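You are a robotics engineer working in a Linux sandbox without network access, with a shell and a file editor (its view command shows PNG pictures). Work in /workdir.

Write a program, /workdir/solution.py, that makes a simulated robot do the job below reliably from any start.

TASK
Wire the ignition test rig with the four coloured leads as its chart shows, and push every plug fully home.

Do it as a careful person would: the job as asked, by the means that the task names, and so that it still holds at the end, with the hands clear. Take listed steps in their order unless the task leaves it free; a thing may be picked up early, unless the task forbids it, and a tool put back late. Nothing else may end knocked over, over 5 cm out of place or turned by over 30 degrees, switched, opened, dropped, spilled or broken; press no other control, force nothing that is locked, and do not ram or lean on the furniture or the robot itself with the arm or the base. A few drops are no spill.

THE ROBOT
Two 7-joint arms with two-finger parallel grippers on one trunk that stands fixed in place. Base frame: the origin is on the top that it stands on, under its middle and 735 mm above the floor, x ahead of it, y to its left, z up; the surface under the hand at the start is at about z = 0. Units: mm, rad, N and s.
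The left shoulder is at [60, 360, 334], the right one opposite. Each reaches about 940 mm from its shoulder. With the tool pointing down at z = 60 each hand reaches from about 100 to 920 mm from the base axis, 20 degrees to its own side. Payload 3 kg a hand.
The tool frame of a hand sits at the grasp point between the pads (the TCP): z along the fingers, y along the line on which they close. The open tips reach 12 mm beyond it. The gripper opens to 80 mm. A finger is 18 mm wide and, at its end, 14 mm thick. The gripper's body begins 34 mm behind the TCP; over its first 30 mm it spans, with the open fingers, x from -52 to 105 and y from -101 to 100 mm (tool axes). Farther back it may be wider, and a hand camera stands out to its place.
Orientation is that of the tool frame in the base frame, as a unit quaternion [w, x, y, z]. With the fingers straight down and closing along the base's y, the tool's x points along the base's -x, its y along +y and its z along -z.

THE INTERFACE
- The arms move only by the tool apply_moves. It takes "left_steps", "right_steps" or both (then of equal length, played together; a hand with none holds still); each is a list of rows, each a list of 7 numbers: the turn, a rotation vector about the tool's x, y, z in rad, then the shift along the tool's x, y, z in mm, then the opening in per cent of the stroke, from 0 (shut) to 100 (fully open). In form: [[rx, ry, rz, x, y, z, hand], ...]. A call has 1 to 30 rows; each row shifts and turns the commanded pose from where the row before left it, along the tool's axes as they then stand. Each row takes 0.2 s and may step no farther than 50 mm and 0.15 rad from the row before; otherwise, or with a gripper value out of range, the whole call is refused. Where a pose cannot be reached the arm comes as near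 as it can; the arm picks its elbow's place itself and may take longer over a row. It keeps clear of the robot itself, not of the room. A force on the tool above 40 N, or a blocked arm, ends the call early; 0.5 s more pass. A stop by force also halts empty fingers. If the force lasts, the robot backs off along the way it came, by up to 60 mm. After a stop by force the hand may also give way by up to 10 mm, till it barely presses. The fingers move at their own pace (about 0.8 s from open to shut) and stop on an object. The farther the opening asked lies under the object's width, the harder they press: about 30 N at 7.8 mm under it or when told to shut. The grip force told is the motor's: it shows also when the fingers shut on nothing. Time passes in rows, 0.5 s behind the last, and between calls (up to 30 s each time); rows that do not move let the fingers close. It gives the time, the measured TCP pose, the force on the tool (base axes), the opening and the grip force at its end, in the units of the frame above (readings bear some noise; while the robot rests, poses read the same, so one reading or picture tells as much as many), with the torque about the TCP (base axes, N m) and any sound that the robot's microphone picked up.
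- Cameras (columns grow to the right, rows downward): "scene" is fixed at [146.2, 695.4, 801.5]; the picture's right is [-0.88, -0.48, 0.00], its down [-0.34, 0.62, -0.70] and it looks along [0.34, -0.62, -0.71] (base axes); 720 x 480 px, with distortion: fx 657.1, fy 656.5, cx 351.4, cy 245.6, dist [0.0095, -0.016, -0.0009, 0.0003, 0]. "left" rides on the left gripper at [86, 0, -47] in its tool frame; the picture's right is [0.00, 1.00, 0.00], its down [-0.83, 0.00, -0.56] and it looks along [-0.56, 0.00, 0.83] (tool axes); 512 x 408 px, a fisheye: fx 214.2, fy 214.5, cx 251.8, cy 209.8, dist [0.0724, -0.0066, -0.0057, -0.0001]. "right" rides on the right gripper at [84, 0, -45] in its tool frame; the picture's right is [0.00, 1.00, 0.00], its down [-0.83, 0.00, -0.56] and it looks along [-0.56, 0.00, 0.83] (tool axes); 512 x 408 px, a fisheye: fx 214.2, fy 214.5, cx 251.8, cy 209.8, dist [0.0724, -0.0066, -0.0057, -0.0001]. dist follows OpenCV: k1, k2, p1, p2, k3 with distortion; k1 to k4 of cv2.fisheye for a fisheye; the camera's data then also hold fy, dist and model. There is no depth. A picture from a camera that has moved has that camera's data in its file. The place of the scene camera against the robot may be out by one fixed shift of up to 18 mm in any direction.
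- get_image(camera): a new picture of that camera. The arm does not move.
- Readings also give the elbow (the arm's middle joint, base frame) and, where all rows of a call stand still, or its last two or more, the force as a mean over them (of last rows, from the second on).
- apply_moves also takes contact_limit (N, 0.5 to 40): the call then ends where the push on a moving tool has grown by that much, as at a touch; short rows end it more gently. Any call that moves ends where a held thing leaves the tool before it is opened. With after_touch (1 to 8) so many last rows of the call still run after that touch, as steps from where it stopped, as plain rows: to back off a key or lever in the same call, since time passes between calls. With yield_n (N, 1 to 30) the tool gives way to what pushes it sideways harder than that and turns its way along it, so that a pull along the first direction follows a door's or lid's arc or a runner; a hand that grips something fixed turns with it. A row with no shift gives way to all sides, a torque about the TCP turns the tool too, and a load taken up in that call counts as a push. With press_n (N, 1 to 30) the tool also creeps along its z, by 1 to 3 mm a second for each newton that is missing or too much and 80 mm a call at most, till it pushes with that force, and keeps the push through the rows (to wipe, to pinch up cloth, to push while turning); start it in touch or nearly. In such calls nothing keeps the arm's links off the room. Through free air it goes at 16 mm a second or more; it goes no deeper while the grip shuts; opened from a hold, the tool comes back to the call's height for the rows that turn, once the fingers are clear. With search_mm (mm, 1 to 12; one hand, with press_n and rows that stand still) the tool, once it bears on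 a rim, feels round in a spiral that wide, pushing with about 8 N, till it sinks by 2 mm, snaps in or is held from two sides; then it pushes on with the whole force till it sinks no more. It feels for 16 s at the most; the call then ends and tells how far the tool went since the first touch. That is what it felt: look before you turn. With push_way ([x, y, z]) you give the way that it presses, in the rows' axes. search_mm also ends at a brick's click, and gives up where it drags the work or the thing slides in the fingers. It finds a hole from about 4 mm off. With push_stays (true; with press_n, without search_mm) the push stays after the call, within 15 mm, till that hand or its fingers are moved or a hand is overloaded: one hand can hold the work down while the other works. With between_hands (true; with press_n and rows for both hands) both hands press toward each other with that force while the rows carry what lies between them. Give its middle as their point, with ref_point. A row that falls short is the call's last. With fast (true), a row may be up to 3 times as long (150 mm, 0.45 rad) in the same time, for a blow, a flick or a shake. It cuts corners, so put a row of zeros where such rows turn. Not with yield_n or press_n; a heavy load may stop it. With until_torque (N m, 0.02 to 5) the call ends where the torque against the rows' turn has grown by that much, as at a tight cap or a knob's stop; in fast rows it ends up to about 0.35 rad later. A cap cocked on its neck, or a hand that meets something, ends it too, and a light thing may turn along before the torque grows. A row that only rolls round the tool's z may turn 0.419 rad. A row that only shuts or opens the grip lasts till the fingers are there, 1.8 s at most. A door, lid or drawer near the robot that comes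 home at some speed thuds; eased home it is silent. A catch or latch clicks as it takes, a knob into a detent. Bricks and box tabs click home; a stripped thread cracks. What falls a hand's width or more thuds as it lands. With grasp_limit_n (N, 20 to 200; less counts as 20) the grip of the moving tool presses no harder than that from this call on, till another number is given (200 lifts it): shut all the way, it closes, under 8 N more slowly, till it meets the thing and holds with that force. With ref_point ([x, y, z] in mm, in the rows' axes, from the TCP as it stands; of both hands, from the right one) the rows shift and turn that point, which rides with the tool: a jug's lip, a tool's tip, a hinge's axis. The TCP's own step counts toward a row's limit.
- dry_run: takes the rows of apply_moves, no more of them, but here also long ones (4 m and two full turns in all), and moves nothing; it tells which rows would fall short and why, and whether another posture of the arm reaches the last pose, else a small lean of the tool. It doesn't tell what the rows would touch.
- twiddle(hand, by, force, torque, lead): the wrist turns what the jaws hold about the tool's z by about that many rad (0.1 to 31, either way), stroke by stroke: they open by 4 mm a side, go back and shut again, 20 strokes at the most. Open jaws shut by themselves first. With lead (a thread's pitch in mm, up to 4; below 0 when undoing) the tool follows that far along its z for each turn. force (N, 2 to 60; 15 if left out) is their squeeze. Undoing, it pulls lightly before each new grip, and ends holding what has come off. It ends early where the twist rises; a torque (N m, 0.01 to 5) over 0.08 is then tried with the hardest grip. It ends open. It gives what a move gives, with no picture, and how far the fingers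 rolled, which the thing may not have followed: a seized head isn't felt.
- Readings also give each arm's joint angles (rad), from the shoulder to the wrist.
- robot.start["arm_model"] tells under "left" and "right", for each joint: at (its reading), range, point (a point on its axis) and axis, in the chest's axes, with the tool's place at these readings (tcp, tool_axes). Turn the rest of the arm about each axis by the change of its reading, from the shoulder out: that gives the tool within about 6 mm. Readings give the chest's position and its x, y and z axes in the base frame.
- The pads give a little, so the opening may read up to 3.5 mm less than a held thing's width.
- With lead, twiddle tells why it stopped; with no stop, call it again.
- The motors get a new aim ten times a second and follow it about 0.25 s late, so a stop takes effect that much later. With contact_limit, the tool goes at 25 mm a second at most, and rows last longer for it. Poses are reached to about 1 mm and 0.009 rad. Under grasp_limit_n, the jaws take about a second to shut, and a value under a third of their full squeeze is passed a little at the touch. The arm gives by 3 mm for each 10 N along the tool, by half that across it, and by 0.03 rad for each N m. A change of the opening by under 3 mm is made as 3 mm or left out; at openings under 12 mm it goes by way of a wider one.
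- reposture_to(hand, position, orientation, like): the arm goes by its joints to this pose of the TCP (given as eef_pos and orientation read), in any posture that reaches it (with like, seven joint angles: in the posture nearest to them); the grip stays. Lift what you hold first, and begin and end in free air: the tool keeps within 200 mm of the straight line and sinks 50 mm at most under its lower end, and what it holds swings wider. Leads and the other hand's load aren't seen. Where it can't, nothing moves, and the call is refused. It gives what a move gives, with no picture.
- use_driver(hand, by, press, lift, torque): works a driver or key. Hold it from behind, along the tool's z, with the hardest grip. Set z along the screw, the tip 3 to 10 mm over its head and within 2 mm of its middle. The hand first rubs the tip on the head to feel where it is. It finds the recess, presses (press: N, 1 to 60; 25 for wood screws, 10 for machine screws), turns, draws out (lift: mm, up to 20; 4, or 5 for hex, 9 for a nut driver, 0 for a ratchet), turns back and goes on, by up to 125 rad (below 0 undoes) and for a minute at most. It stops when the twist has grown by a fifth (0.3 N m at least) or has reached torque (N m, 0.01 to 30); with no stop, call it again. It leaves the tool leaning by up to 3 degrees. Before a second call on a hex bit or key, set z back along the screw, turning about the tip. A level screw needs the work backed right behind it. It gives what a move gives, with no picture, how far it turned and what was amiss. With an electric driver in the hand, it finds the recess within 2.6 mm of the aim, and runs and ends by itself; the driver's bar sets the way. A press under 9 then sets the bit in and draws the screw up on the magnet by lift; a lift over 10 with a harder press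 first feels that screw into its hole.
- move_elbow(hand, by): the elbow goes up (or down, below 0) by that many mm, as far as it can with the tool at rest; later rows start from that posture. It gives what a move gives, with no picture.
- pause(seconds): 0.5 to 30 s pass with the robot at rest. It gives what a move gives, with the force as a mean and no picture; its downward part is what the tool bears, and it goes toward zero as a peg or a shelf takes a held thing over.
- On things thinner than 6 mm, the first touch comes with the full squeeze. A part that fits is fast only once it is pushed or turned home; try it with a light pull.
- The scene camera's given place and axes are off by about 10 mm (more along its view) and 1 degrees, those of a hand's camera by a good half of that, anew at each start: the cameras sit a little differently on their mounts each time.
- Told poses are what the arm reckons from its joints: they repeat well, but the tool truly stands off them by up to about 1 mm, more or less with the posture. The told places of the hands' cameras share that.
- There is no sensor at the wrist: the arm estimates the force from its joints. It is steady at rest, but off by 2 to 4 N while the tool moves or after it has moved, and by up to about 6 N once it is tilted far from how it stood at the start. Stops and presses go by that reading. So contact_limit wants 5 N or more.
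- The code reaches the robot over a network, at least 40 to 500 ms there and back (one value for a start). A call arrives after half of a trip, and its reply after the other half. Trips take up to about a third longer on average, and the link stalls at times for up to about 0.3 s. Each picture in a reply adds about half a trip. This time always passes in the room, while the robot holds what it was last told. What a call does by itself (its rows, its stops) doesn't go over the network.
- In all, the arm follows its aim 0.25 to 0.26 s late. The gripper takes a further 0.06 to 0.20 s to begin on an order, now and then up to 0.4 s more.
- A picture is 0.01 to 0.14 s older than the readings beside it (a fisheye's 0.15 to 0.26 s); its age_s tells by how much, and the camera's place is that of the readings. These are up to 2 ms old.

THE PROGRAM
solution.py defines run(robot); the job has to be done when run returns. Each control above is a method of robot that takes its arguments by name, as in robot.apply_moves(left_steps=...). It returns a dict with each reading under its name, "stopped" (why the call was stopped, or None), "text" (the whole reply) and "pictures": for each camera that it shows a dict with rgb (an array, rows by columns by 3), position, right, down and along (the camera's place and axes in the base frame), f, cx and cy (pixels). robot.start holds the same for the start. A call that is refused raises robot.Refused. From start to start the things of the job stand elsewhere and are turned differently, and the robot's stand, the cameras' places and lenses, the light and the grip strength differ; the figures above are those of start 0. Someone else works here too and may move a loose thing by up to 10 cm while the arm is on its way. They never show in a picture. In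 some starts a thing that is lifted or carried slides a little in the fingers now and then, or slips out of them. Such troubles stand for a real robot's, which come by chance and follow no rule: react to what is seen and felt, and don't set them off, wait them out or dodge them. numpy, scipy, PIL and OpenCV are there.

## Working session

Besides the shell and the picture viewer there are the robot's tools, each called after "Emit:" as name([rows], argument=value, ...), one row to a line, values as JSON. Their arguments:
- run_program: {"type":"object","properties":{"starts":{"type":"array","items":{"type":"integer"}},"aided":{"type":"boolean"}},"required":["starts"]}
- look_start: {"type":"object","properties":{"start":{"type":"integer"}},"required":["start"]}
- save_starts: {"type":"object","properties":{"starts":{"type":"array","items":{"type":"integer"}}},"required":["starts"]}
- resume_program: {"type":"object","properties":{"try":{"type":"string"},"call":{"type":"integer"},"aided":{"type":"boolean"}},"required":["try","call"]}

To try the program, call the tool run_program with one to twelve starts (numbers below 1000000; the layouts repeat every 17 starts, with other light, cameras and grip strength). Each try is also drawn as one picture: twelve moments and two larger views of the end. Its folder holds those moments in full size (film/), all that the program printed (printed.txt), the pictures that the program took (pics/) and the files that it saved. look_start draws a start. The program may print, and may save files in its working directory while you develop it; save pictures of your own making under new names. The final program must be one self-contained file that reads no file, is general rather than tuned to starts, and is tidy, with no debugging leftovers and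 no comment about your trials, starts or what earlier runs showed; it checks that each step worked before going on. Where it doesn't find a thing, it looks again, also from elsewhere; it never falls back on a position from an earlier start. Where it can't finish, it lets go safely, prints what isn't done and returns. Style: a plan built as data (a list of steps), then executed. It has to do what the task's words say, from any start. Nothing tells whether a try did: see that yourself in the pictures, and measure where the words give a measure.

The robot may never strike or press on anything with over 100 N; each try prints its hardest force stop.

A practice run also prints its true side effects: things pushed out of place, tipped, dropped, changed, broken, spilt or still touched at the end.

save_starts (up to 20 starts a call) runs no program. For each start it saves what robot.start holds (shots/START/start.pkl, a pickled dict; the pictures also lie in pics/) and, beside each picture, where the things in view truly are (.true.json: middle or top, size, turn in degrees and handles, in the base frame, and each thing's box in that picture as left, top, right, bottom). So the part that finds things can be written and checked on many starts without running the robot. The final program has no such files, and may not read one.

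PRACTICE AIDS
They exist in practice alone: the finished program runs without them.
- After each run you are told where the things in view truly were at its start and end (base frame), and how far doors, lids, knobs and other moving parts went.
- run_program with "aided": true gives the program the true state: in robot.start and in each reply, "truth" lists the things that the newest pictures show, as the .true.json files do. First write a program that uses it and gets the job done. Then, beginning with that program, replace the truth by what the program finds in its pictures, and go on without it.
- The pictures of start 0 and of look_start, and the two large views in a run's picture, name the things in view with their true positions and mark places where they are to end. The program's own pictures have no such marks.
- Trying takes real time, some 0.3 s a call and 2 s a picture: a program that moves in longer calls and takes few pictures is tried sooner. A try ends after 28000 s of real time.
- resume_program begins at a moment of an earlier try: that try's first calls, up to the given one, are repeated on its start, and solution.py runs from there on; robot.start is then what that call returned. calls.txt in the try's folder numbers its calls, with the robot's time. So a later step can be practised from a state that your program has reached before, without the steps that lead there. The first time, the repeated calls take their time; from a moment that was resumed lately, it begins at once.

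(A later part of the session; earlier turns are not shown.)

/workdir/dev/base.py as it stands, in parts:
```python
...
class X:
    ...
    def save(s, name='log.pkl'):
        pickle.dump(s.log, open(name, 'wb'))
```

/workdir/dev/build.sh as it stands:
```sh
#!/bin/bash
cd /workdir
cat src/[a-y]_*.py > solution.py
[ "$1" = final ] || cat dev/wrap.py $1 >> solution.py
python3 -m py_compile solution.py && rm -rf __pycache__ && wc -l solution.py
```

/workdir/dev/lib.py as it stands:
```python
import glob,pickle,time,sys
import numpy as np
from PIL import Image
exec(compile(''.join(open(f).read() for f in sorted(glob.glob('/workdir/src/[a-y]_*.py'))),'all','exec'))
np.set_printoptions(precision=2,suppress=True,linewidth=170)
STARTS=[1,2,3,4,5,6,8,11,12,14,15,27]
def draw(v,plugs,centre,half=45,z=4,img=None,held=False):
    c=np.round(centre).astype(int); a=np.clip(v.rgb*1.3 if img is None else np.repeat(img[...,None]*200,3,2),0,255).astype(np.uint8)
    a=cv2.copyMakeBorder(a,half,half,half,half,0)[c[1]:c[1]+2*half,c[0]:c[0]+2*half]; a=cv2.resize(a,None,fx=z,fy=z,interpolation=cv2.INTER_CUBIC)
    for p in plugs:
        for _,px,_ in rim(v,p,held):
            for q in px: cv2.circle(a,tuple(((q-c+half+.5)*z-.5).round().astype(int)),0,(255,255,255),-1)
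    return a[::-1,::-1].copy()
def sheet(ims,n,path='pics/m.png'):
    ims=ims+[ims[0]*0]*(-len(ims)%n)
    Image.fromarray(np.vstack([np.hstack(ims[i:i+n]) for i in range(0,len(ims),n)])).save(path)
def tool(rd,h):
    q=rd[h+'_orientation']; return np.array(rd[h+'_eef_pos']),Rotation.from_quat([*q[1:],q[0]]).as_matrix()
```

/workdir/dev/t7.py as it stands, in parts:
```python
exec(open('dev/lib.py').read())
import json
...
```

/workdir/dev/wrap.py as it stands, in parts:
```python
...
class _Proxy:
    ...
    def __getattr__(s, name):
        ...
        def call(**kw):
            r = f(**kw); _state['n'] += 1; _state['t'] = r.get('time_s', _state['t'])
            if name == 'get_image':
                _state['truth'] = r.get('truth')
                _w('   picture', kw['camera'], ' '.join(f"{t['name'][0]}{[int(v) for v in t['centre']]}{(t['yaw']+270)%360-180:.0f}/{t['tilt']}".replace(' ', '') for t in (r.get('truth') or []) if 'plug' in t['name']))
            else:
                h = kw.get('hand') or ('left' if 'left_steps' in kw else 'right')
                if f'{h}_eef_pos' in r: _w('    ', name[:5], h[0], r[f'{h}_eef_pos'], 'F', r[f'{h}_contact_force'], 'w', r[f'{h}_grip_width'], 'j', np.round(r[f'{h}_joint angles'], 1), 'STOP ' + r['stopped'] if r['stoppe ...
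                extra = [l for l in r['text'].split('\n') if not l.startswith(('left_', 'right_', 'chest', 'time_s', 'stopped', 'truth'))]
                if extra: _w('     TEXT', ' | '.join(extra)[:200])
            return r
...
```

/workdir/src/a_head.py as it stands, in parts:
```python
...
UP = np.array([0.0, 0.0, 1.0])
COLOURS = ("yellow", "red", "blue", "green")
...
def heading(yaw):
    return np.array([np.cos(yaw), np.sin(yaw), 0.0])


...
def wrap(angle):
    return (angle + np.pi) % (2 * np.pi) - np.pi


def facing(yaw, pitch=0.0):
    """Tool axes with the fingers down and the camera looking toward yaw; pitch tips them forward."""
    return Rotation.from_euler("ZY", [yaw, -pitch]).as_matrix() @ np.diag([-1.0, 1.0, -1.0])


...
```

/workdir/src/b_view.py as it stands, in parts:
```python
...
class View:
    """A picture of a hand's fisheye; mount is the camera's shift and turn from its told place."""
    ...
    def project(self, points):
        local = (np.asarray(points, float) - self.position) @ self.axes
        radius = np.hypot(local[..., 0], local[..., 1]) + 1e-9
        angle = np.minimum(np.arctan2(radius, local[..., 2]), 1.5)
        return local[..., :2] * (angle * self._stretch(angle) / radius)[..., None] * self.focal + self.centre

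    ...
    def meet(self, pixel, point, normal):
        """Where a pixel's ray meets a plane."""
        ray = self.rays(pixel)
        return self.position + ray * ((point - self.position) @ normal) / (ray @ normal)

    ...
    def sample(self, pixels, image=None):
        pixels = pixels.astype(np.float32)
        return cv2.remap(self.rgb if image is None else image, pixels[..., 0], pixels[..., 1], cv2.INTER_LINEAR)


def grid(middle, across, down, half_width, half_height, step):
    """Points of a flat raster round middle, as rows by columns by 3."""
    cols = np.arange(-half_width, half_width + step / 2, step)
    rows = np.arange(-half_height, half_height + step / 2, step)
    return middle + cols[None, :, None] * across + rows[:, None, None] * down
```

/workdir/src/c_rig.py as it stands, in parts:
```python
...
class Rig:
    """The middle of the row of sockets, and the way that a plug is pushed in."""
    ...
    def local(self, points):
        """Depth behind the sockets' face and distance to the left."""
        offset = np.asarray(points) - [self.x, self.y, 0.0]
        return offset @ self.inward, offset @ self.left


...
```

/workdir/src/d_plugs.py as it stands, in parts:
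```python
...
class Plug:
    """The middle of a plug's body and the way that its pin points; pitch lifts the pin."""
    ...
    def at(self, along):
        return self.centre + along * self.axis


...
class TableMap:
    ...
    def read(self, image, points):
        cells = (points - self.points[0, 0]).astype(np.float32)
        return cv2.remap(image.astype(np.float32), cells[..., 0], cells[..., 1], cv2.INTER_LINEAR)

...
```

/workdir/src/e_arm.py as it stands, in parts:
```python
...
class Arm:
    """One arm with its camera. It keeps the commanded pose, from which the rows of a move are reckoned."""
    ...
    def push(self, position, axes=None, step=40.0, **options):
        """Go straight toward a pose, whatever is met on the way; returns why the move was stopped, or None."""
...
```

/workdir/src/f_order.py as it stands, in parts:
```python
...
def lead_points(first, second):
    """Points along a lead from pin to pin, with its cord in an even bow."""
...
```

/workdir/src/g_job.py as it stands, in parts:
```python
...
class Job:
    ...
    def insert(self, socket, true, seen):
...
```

View /workdir/runs/007_start6/film.png

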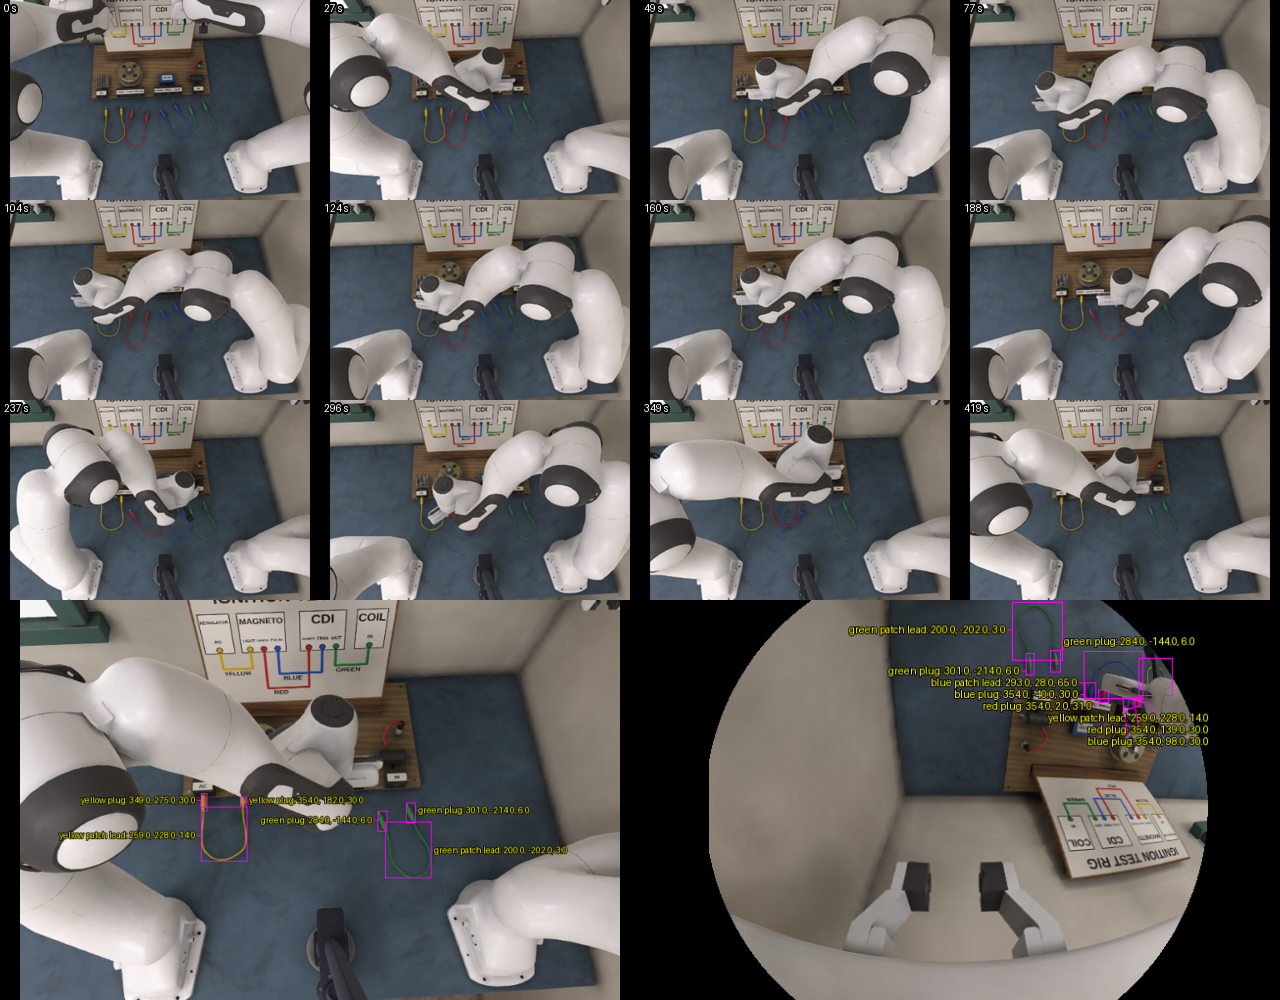

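```bash
cd /workdir && python3 - <<'E'
s=open('dev/wrap.py').read()
s=s.replace("'stopped', 'truth'))]","'stopped', 'truth'))and 'joints allow' not in l]")
open('dev/wrap.py','w').write(s)
E
cat > dev/seat.py <<'E'
import re,sys,glob
for f in sorted(sum((glob.glob(a+'/log.txt') for a in sys.argv[1:]),[])):
    out=''
    for l in open(f):
        if '> wire' in l: out+=f"\n  {l.split()[-1]}:"
        elif 'heard' in l: out+=' *'+l.split('heard:')[1].strip()+'*'
        else:
            m=re.search(r'note (entry|push|shoulder|search) .*?\[(.*?)\] \[(.*?)\]',l)
            if m:
                p=[float(x) for x in m[2].split()]; F=[float(x) for x in m[3].split()]
                out+=f" {m[1][:2]}{p[0]:.1f}/{-F[0]:.0f}"
    print(f,out)
E
python3 dev/seat.py runs/007_start{1,2,3,6,11}; sed -n '/^\[44 /,/^\[52 /p' runs/007_start4/log.txt | grep -v TEXT | cut -c1-200; sed -n 44,52p runs/007_start4/calls.txt
```

```text
runs/007_start1/log.txt 
  0: en4.0/1 *snap* pu15.2/8 sh-1.5/15 sh-1.8/26 sh-1.8/30
  1: en3.5/2 *snap* pu15.1/10 sh-1.8/17 sh-1.8/28
  2: en3.3/2 *snap* pu15.0/10 sh-1.6/18 sh-1.6/29
  3: en3.9/-1 *snap* pu15.8/8 sh-0.7/14 sh-0.7/29
  5: en3.6/-0 pu13.6/16 *snap* sh-1.8/17 sh-1.0/27 sh-1.0/33
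  4: en3.3/2 pu13.2/16 sh-2.6/19 *snap* sh-1.1/27 sh-1.1/30
  6: en3.2/2 pu10.8/19 sh-6.0/17 sh-5.8/28 *snap* sh-2.5/22 sh-2.0/28
  7: en3.7/2 pu12.3/14 sh-4.3/15 sh-3.3/26 sh-3.3/28 sh-3.3/31
runs/007_start11/log.txt 
  4: en3.4/4 *snap* pu13.1/16 sh-3.6/18 sh-3.4/30
  3: en3.8/2 pu11.9/22 sh-4.7/18 sh-4.6/29
  2: en3.7/2 *snap* pu15.1/12 sh-1.4/21 sh-1.5/30
  0: en3.7/4 *snap* pu14.6/14 sh-1.2/15 sh-1.2/29
  1: en3.4/2 *snap* pu15.3/10 sh-1.2/18 sh-1.2/28 sh-1.3/30
  5:
  5:
  6: en3.4/2 pu10.7/20 sh-5.9/15 sh-5.8/27 sh-5.8/29
  7: en3.2/2 pu11.4/17 sh-5.1/14 sh-5.0/26 sh-4.9/30
runs/007_start2/log.txt 
  0: en2.5/5 *snap* pu13.1/18 sh-4.0/15 sh-4.0/25 sh-3.9/30
  2: en2.9/4 *snap* pu15.0/11 sh-1.9/18 sh-1.9/28 sh-1.9/30
  1:
  1: en3.6/4 *snap* pu14.6/14 sh-2.1/15 sh-1.9/25 sh-1.8/32
  3: en2.9/5 pu8.7/28 sh-7.1/16 sh-7.0/27 sh-6.9/29
  4: en3.9/3 pu18.2/6 sh5.7/3 sh13.4/4 sh21.7/3 sh29.0/4 sh29.0/27 sh29.0/30
  5: en3.3/3 pu11.0/24 sh-5.0/17 *snap* sh-2.1/22 sh-0.9/27 sh-0.9/32
  6: en1.4/6 se10.4/0 pu11.2/20 sh-5.5/18 sh-5.1/27 sh-2.7/26 *snap* sh-1.6/29
  7: en3.5/1 *snap* pu14.9/10 sh-2.3/15 sh-2.3/30
runs/007_start3/log.txt 
  5: en3.0/2 pu12.0/21 sh-4.8/17 sh-2.0/22 *snap* sh-0.3/22 sh-0.3/31
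  6: en3.7/2 pu11.0/22 sh-5.2/16 sh-2.7/22 *snap* sh-0.9/25 sh-0.8/31
  7: en2.7/5 *snap* pu12.8/16 sh-3.8/14 sh-3.5/25 sh-3.4/29
  4: en3.2/4 pu11.1/26 sh-5.6/16 sh-4.3/26 *snap* sh-1.5/25 sh-1.5/31
  2: en3.8/2 pu12.2/18 sh-3.5/17 *snap* sh1.2/20 sh1.2/30
  3:
  3:
  1: en3.1/4 *snap* pu14.5/16 sh-2.1/18 sh-2.2/28
  0: en3.6/3 *snap* pu14.9/12 sh-1.4/17 sh-1.4/26 sh-1.4/30
runs/007_start6/log.txt 
  0: en3.6/2 pu11.5/17 sh-4.8/15 sh-4.7/24 sh-4.7/30
  1: en2.9/2 *snap* pu15.1/8 sh-1.7/17 sh-1.8/27 sh-1.8/32
  4: en3.4/1 pu12.2/21 sh-3.7/19 *snap* sh0.7/23 sh0.7/30
  3: en3.8/3 *snap* pu14.3/20 sh-1.1/20 sh-1.1/30
  2: en3.3/1 *snap* pu16.1/9 sh-1.7/16 sh-1.7/29
  5: en2.9/9 pu13.2/19 *snap* sh-1.3/16 sh-1.3/28
  6:
  6:
  7:
  7:
[44 73s]      apply r (381.50, 274.40, 40.40) F (-1.30, 0.60, 0.20) w 11.10 j [ 0.8  0.9  0.3  1.5 -0.4  0.8  1.3] 
[45 75s]      apply r (380.60, 274.10, 38.90) F (-1.00, 0.30, -0.20) w 11.10 j [ 0.8  0.9  0.3  1.5 -0.4  0.8  1.3] 
[46 77s]      apply r (388.20, 274.90, 38.90) F (-2.80, 2.40, 0.70) w 11.10 j [ 0.8  0.9  0.3  1.5 -0.4  0.8  1.3] 
[46 77s]   note entry [3.3  0.28 0.1 ] [-2.8  2.4  0.7]
[47 80s]      apply r (395.80, 275.10, 38.90) F (-18.80, -3.20, 3.60) w 11.10 j [ 0.8  1.   0.3  1.4 -0.4  0.8  1.3] 
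[47 80s]   note push [10.9   0.48  0.1 ] [-18.8  -3.2   3.6]
[48 82s]      apply r (395.80, 275.10, 38.80) F (-4.90, 0.00, 0.70) w 11.10 j [ 0.8  1.   0.3  1.4 -0.4  0.8  1.3] 
[49 84s]      apply r (396.60, 275.30, 38.60) F (-1.70, 0.00, 0.80) w 24.00 j [ 0.8  1.   0.3  1.4 -0.4  0.8  1.3] 
[50 86s]      apply r (371.50, 274.90, 32.60) F (-1.60, 0.10, 0.20) w 24.00 j [ 0.9  0.9  0.3  1.5 -0.4  0.8  1.3] 
[51 87s]      apply r (370.70, 274.30, 32.50) F (-1.90, -0.30, 0.70) w 5.70 j [ 0.9  0.9  0.3  1.5 -0.4  0.8  1.3] 
[51 87s]   note sleeve 5.70 [-1.9 -0.3  0.7]
[52 90s]      apply r (370.70, 275.80, 31.60) F (-17.50, -1.40, 2.00) w 5.70 j [ 0.9  0.9  0.3  1.5 -0.4  0.8  1.3] 
44 73.3 s apply_moves
45 74.6 s apply_moves
46 77.0 s apply_moves
47 80.3 s apply_moves
48 82.1 s apply_moves
49 83.6 s apply_moves
50 85.6 s apply_moves
51 87.3 s apply_moves
52 89.5 s apply_moves
```

```bash
cd /workdir && cat > dev/x1.py <<'E'

def _run(robot):
    st = robot.start
    st['arm_model'] = {s: {'point': [[0, 0, 0], [60, y, 0]]} for s, y in (('left', 360), ('right', -360))}
    arm = Arm(robot, 'right'); arm.opening = 0.0
    line = np.array([0, 274.6, 32.8])
    def rep(tag): print(tag, arm.position, arm.aim[0] - arm.position, arm.force, arm.width, np.degrees(Rotation.from_matrix(facing(0).T @ arm.axes).as_rotvec()), arm.last['right_moment'], [l for l in arm.last['text'].split('\n') if 'heard' in l or 'stopped' in l])
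    rd = arm._read
    def _read(r): rd(r); arm.last = r
    arm._read = _read
    arm.aim = arm.position, facing(0.0)
    for d in (5, 3, 2, 2, 1.5, 1.5, 1, 1, 1, 1, 1, 1):
        e = (line - arm.position) * [0, 1, 1]
        s = arm.push(arm.aim[0] + [d, 0, 0] + 0.8 * e, step=1.5); rep(d)
        if s or 'heard' in arm.last['text']: break
E
dev/build.sh dev/x1.py
```

```text
834 solution.py
```

Emit:
resume_program(try="007_start4", call=51)

```text
start 4: the program ran to its end; ended at 94 s after 4 calls; force stops 0; side effects: yellow patch a is still touched; picture: runs/008_start4/film.png
truly, at the start (base frame, mm): yellow patch lead middle [270.0, 283.0, 3.0]; yellow plug middle [369.0, 263.0, 6.0], turned -122.0 degrees; yellow plug middle [330.0, 202.0, 6.0], turned -122.0 degrees; red patch lead middle [228.0, 110.0, 3.0]; red plug middle [325.0, 143.0, 6.0], turned -92.0 degrees; red plug middle [322.0, 71.0, 6.0], turned -92.0 degrees; blue patch lead middle [233.0, -66.0, 3.0]; blue plug middle [315.0, -5.0, 6.0], turned -74.0 degrees; blue plug middle [333.0, -75.0, 6.0], turned -73.0 degrees; green plug middle [320.0, -136.0, 6.0], turned -102.0 degrees; green plug middle [307.0, -205.0, 6.0], turned -103.0 degrees
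truly, at the end (base frame, mm): yellow patch lead middle [281.0, 269.0, 10.0]; yellow plug middle [404.0, 275.0, 30.0], turned -90.0 degrees; yellow plug middle [330.0, 200.0, 6.0], turned -110.0 degrees; red patch lead middle [228.0, 110.0, 3.0]; red plug middle [325.0, 143.0, 6.0], turned -92.0 degrees; red plug middle [322.0, 71.0, 6.0], turned -92.0 degrees; blue patch lead middle [233.0, -66.0, 3.0]; blue plug middle [315.0, -5.0, 6.0], turned -74.0 degrees; blue plug middle [333.0, -75.0, 6.0], turned -73.0 degrees; green plug middle [320.0, -136.0, 6.0], turned -102.0 degrees
5 [370.7 275.5  32.1] [ 4.9  -0.96  0.62] [-12.8  -1.8   1.2] 5.7 [ 0.11  0.23 -0.11] [-0.22, -0.15, 0.0] []
3 [370.7 275.6  32.1] [ 7.9  -1.78  1.18] [-17.8  -1.8   2.1] 5.7 [ 0.11  0.34 -0.23] [-0.23, -0.17, 0.03] []
2 [372.5 275.3  32.4] [ 8.1  -2.28  1.44] [-16.8   0.5   0.1] 5.7 [ 0.11  0.34 -0.34] [-0.24, -0.03, 0.09] []
2 [374.1 274.8  32.5] [ 8.5  -2.34  1.66] [-16.9   1.3  -0.3] 5.7 [ 0.11  0.34 -0.34] [-0.37, -0.05, 0.01] ['heard: snap']
```

```bash
cd /workdir && cat > dev/show.py <<'E'
"""show.py RUN first last [crop] [zoom]: the program's pictures between two calls, upright"""
import sys,glob,re,numpy as np
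from PIL import Image, ImageDraw
run=sys.argv[1]; sel=eval(sys.argv[2]); crop=eval(sys.argv[3]) if len(sys.argv)>3 else (56,40,456,408); z=float(sys.argv[4]) if len(sys.argv)>4 else 1
F=[(int(re.search(r'(\d+)_(left|right)\.png',f)[1]),f) for f in glob.glob(f'runs/{run}/pics/*.png') if re.search(r'(\d+)_(left|right)\.png',f)]
F=sorted(f for f in F if f[0] in sel)
w,h=int((crop[2]-crop[0])*z),int((crop[3]-crop[1])*z); n=max(1,1600//w)
W=Image.new('RGB',(w*min(n,len(F)),h*((len(F)+n-1)//n)))
for k,(i,f) in enumerate(F):
    a=np.array(Image.open(f).convert('RGB'))[::-1,::-1].astype(float); a=255*(a/255)**0.8
    im=Image.fromarray(a.astype(np.uint8)).crop(crop).resize((w,h),Image.BICUBIC); ImageDraw.Draw(im).text((3,3),str(i),fill=(255,255,0))
    W.paste(im,(w*(k%n),h*(k//n)))
W.save('pics/m.png'); print([f[0] for f in F])
E
grep -E "> wire|picture|STOP" runs/007_start6/log.txt | cut -c1-60 | awk '{printf "%s %s %s| ", $1,$3,$4=="wire"?$5:""}' | tail -c 900; ls runs/007_start6/pics/*.png | tail -22 | xargs -n1 basename | tr '\n' ' '; python3 dev/show.py 007_start6 "range(115,215)"
```

```text
[4 picture | [6 picture | [8 picture | [10 picture | [12 picture | [16 picture | [18 picture | [20 picture | [22 picture | [24 picture | [26 picture | [28 picture | [28 > 0| [30 picture | [32 picture | [35 picture | [39 picture | [43 picture | [57 > 1| [59 picture | [61 picture | [64 picture | [68 picture | [72 picture | [85 > 4| [87 picture | [89 picture | [92 picture | [96 picture | [100 picture | [114 > 3| [116 picture | [119 picture | [122 picture | [126 picture | [130 picture | [143 > 2| [147 picture | [149 picture | [152 picture | [156 picture | [160 picture | [173 > 5| [177 picture | [179 picture | [182 picture | [186 picture | [190 picture | [203 > 6| [204 apply | [205 > 6|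 [206 apply | [207 > 7| [208 apply | [209 > 7| [210 apply | [212 apply | 086_right.png 091_right.png 109_right.png 112_right.png 115_right.png 120_right.png 124_right.png 143_right.png 147_left.png 150_left.png 155_left.png 159_left.png 179_right.png 181_right.png 185_right.png 189_right.png 193_right.png 213_left.png 215_left.png 218_left.png 222_left.png 227_left.png [115, 120, 124, 143, 147, 150, 155, 159, 179, 181, 185, 189, 193, 213]
```

View /workdir/pics/m.png

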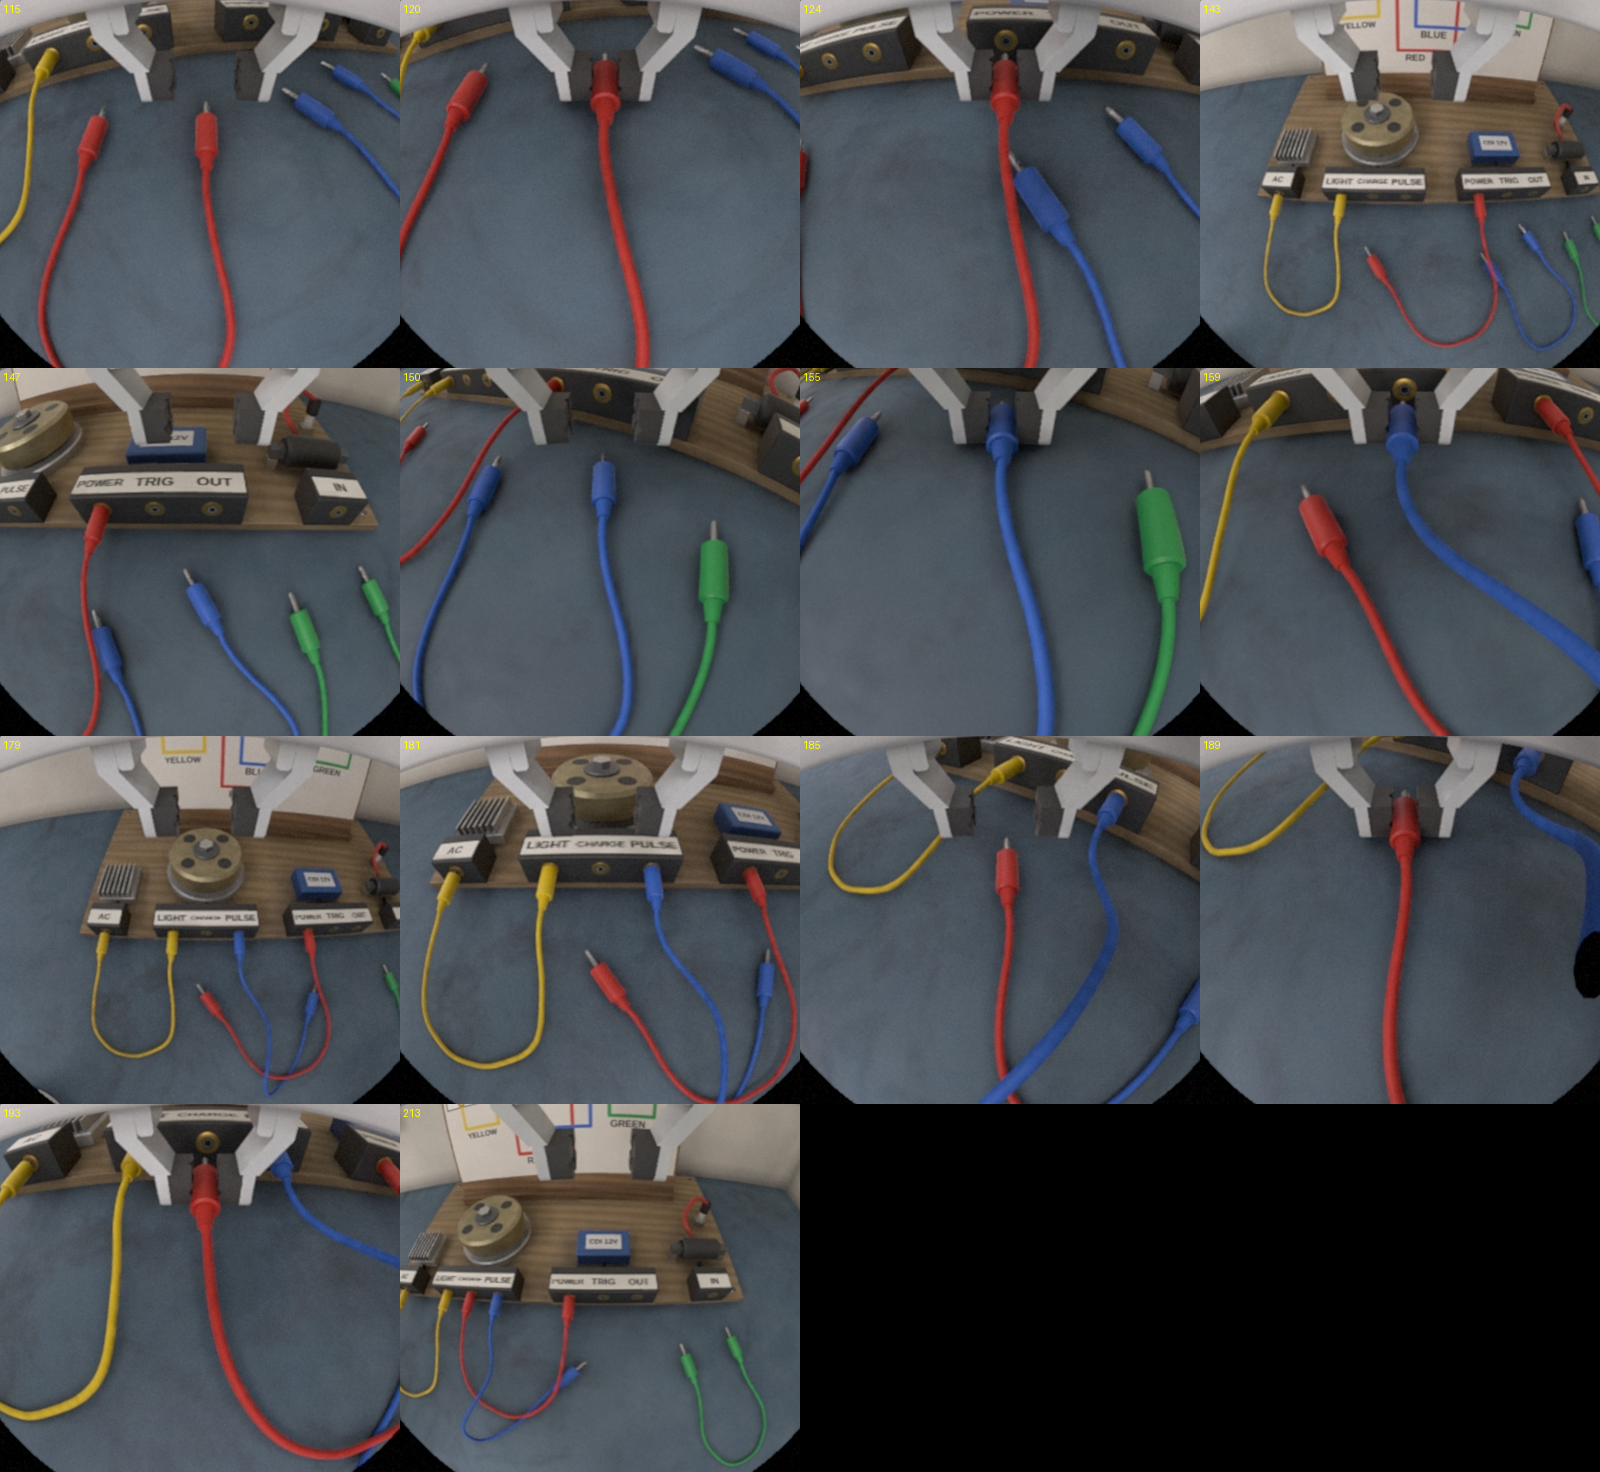

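```bash
cd /workdir && cat > dev/show.py <<'E'
"""show.py "RUN:calls RUN:calls" [crop] [zoom]: the program's pictures by call number, upright"""
import sys,glob,re,numpy as np
from PIL import Image, ImageDraw
def files(run):
    F=sorted((int(m[1]),f) for f in glob.glob(f'runs/{run}/pics/*.png') if (m:=re.search(r'(\d+)_(left|right)\.png',f)) and int(m[1])>0)
    C=[int(l[1:].split()[0]) for l in open(f'runs/{run}/log.txt') if '   picture' in l]
    return dict(zip(C[::-1],[f for _,f in F][::-1]))
if __name__=='__main__':
    crop=eval(sys.argv[2]) if len(sys.argv)>2 else (56,40,456,408); z=float(sys.argv[3]) if len(sys.argv)>3 else .8
    F=[]
    for spec in sys.argv[1].split():
        run,sel=spec.split(':'); S=set()
        for part in sel.split(','):
            a=[int(v) for v in part.split('-')]; S|=set(range(a[0],a[-1]+1))
        F+=[(f"{run.split('start')[1]}:{i}",f) for i,f in sorted(files(run).items()) if i in S]
    w,h=int((crop[2]-crop[0])*z),int((crop[3]-crop[1])*z); n=max(1,1600//w)
    W=Image.new('RGB',(w*min(n,len(F)),h*((len(F)+n-1)//n)))
    for k,(i,f) in enumerate(F):
        a=np.array(Image.open(f).convert('RGB'))[::-1,::-1].astype(float); a=255*(a/255)**0.8
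        im=Image.fromarray(a.astype(np.uint8)).crop(crop).resize((w,h),Image.BICUBIC); ImageDraw.Draw(im).text((3,3),str(i),fill=(255,255,0))
        W.paste(im,(w*(k%n),h*(k//n)))
    W.save('pics/m.png'); print([f[0] for f in F])
E
for s in 2 3 11; do grep -E "> wire" runs/007_start$s/log.txt | awk '{printf "%s:%s ", $1,$5}'; echo; done;  python3 dev/show.py "007_start6:179-190 007_start2:125-175"
```

```text
[28:0 [57:2 [86:1 [99:1 [128:3 [157:4 [189:5 [220:6 [252:7 
[28:5 [59:6 [89:7 [118:4 [148:2 [179:3 [189:3 [199:1 [227:0 
[28:4 [57:3 [84:2 [112:0 [142:1 [170:5 [175:5 [178:6 [207:7 
['6:179', '6:182', '6:186', '6:190', '2:130', '2:132', '2:135', '2:139', '2:143', '2:159', '2:161', '2:164', '2:168', '2:172']
```

View /workdir/pics/m.png

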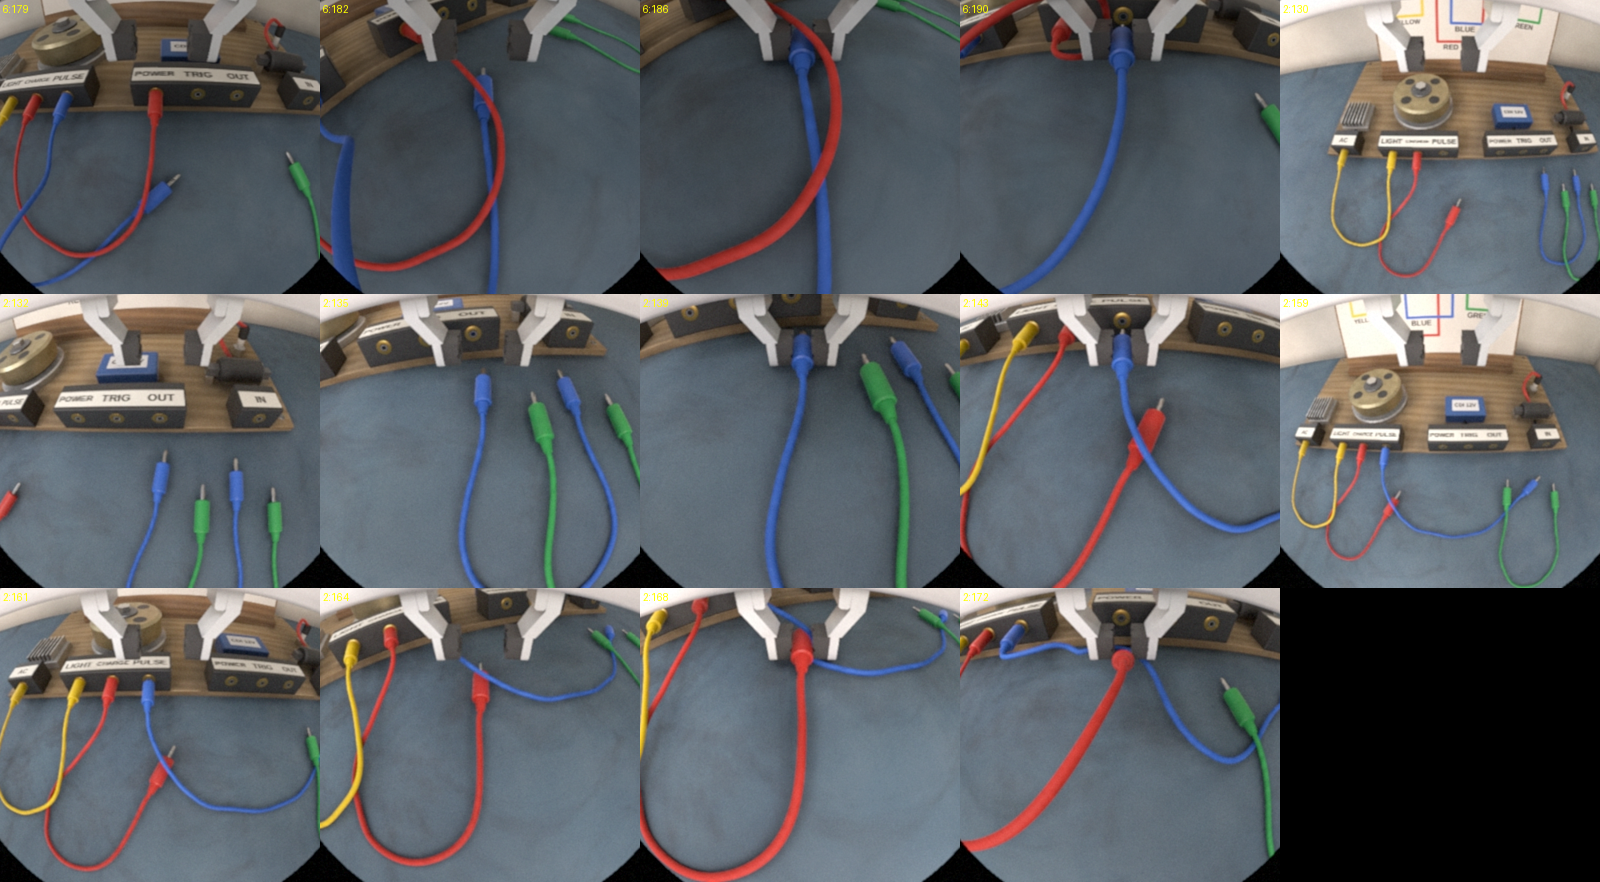

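```bash
cd /workdir && cat >> dev/lib.py <<'E'
import json,re
sys.path.insert(0,'/workdir/dev')
from show import files as _files
def load(run):
    """{call: (view, side, truth plugs, rig, table)}"""
    cal=pickle.load(open(f'runs/{run}/cal.pkl','rb')); out={}
    T={int(l[1:].split()[0]):l for l in open(f'runs/{run}/log.txt') if '   picture' in l}
    names={c[0]:c for c in COLOURS}
    for n,f in _files(run).items():
        side='left' if 'left' in f else 'right'; d=json.load(open(f[:-4]+'.json')); d['rgb']=np.array(Image.open(f).convert('RGB'))
        tr=[]
        for c,x,y,z,yaw in re.findall(r'([yrbg])\[(-?\d+),(-?\d+),(-?\d+)\](-?\d+)/',T[n]):
            a=np.radians(float(yaw)); tr.append(Plug(names[c],np.array([x,y,z],float)-3*heading(a),a))
        out[n]=(View(d,cal[side][0]),side,tr,Rig(*cal[side][1]),cal[side][2])
    return out
def flat(v,g,z=6,half=(130,300),depth=-100,gain=1.5):
    pts=grid(g.at(depth,0,z),-g.left,-g.inward,half[1],half[0],1.0)
    return np.clip(v.sample(v.project(pts))*gain,0,255).astype(np.uint8), lambda p:(np.stack([half[1]-g.local(q:=np.array([v.meet(v.project(a),UP*z,UP) for a in np.atleast_2d(p)]))[1],half[0]+depth-g.local(q)[0]],1)).round().astype(int)
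E
cat > dev/t8.py <<'E'
exec(open('dev/lib.py').read())
ims=[]
for run in ('007_start1','007_start2','007_start3','007_start11'):
    D=load(run); S=[n for n in sorted(D) if D[n][0].position[2]>260 and n>27]
    for n in [S[k] for k in (2,3,4,5,7)]:
        v,side,tr,g,tab=D[n]; a,to=flat(v,g,half=(110,260))
        for c in COLOURS:
            P=[p for p in tr if p.colour==c]
            if len(P)==2:
                pts=lead_points(*P)[:50]; s=np.r_[0,np.cumsum(np.linalg.norm(np.diff(pts,axis=0),axis=1))]
                f=lambda d:np.clip(1-d/130,0,1)**2*(3-2*np.clip(1-d/130,0,1))
                pts[:,2]=2+np.maximum((P[0].centre[2]-2)*f(s),(P[1].centre[2]-2)*f(s[-1]-s))
                for q in to(pts): cv2.circle(a,tuple(q),1,(255,255,255),-1)
        cv2.putText(a,f'{run[9:]}:{n}',(2,12),0,.4,(255,255,0)); ims.append(a)
sheet(ims[:18],3)
E
python3 dev/t8.py
```

```text
(no output)
```

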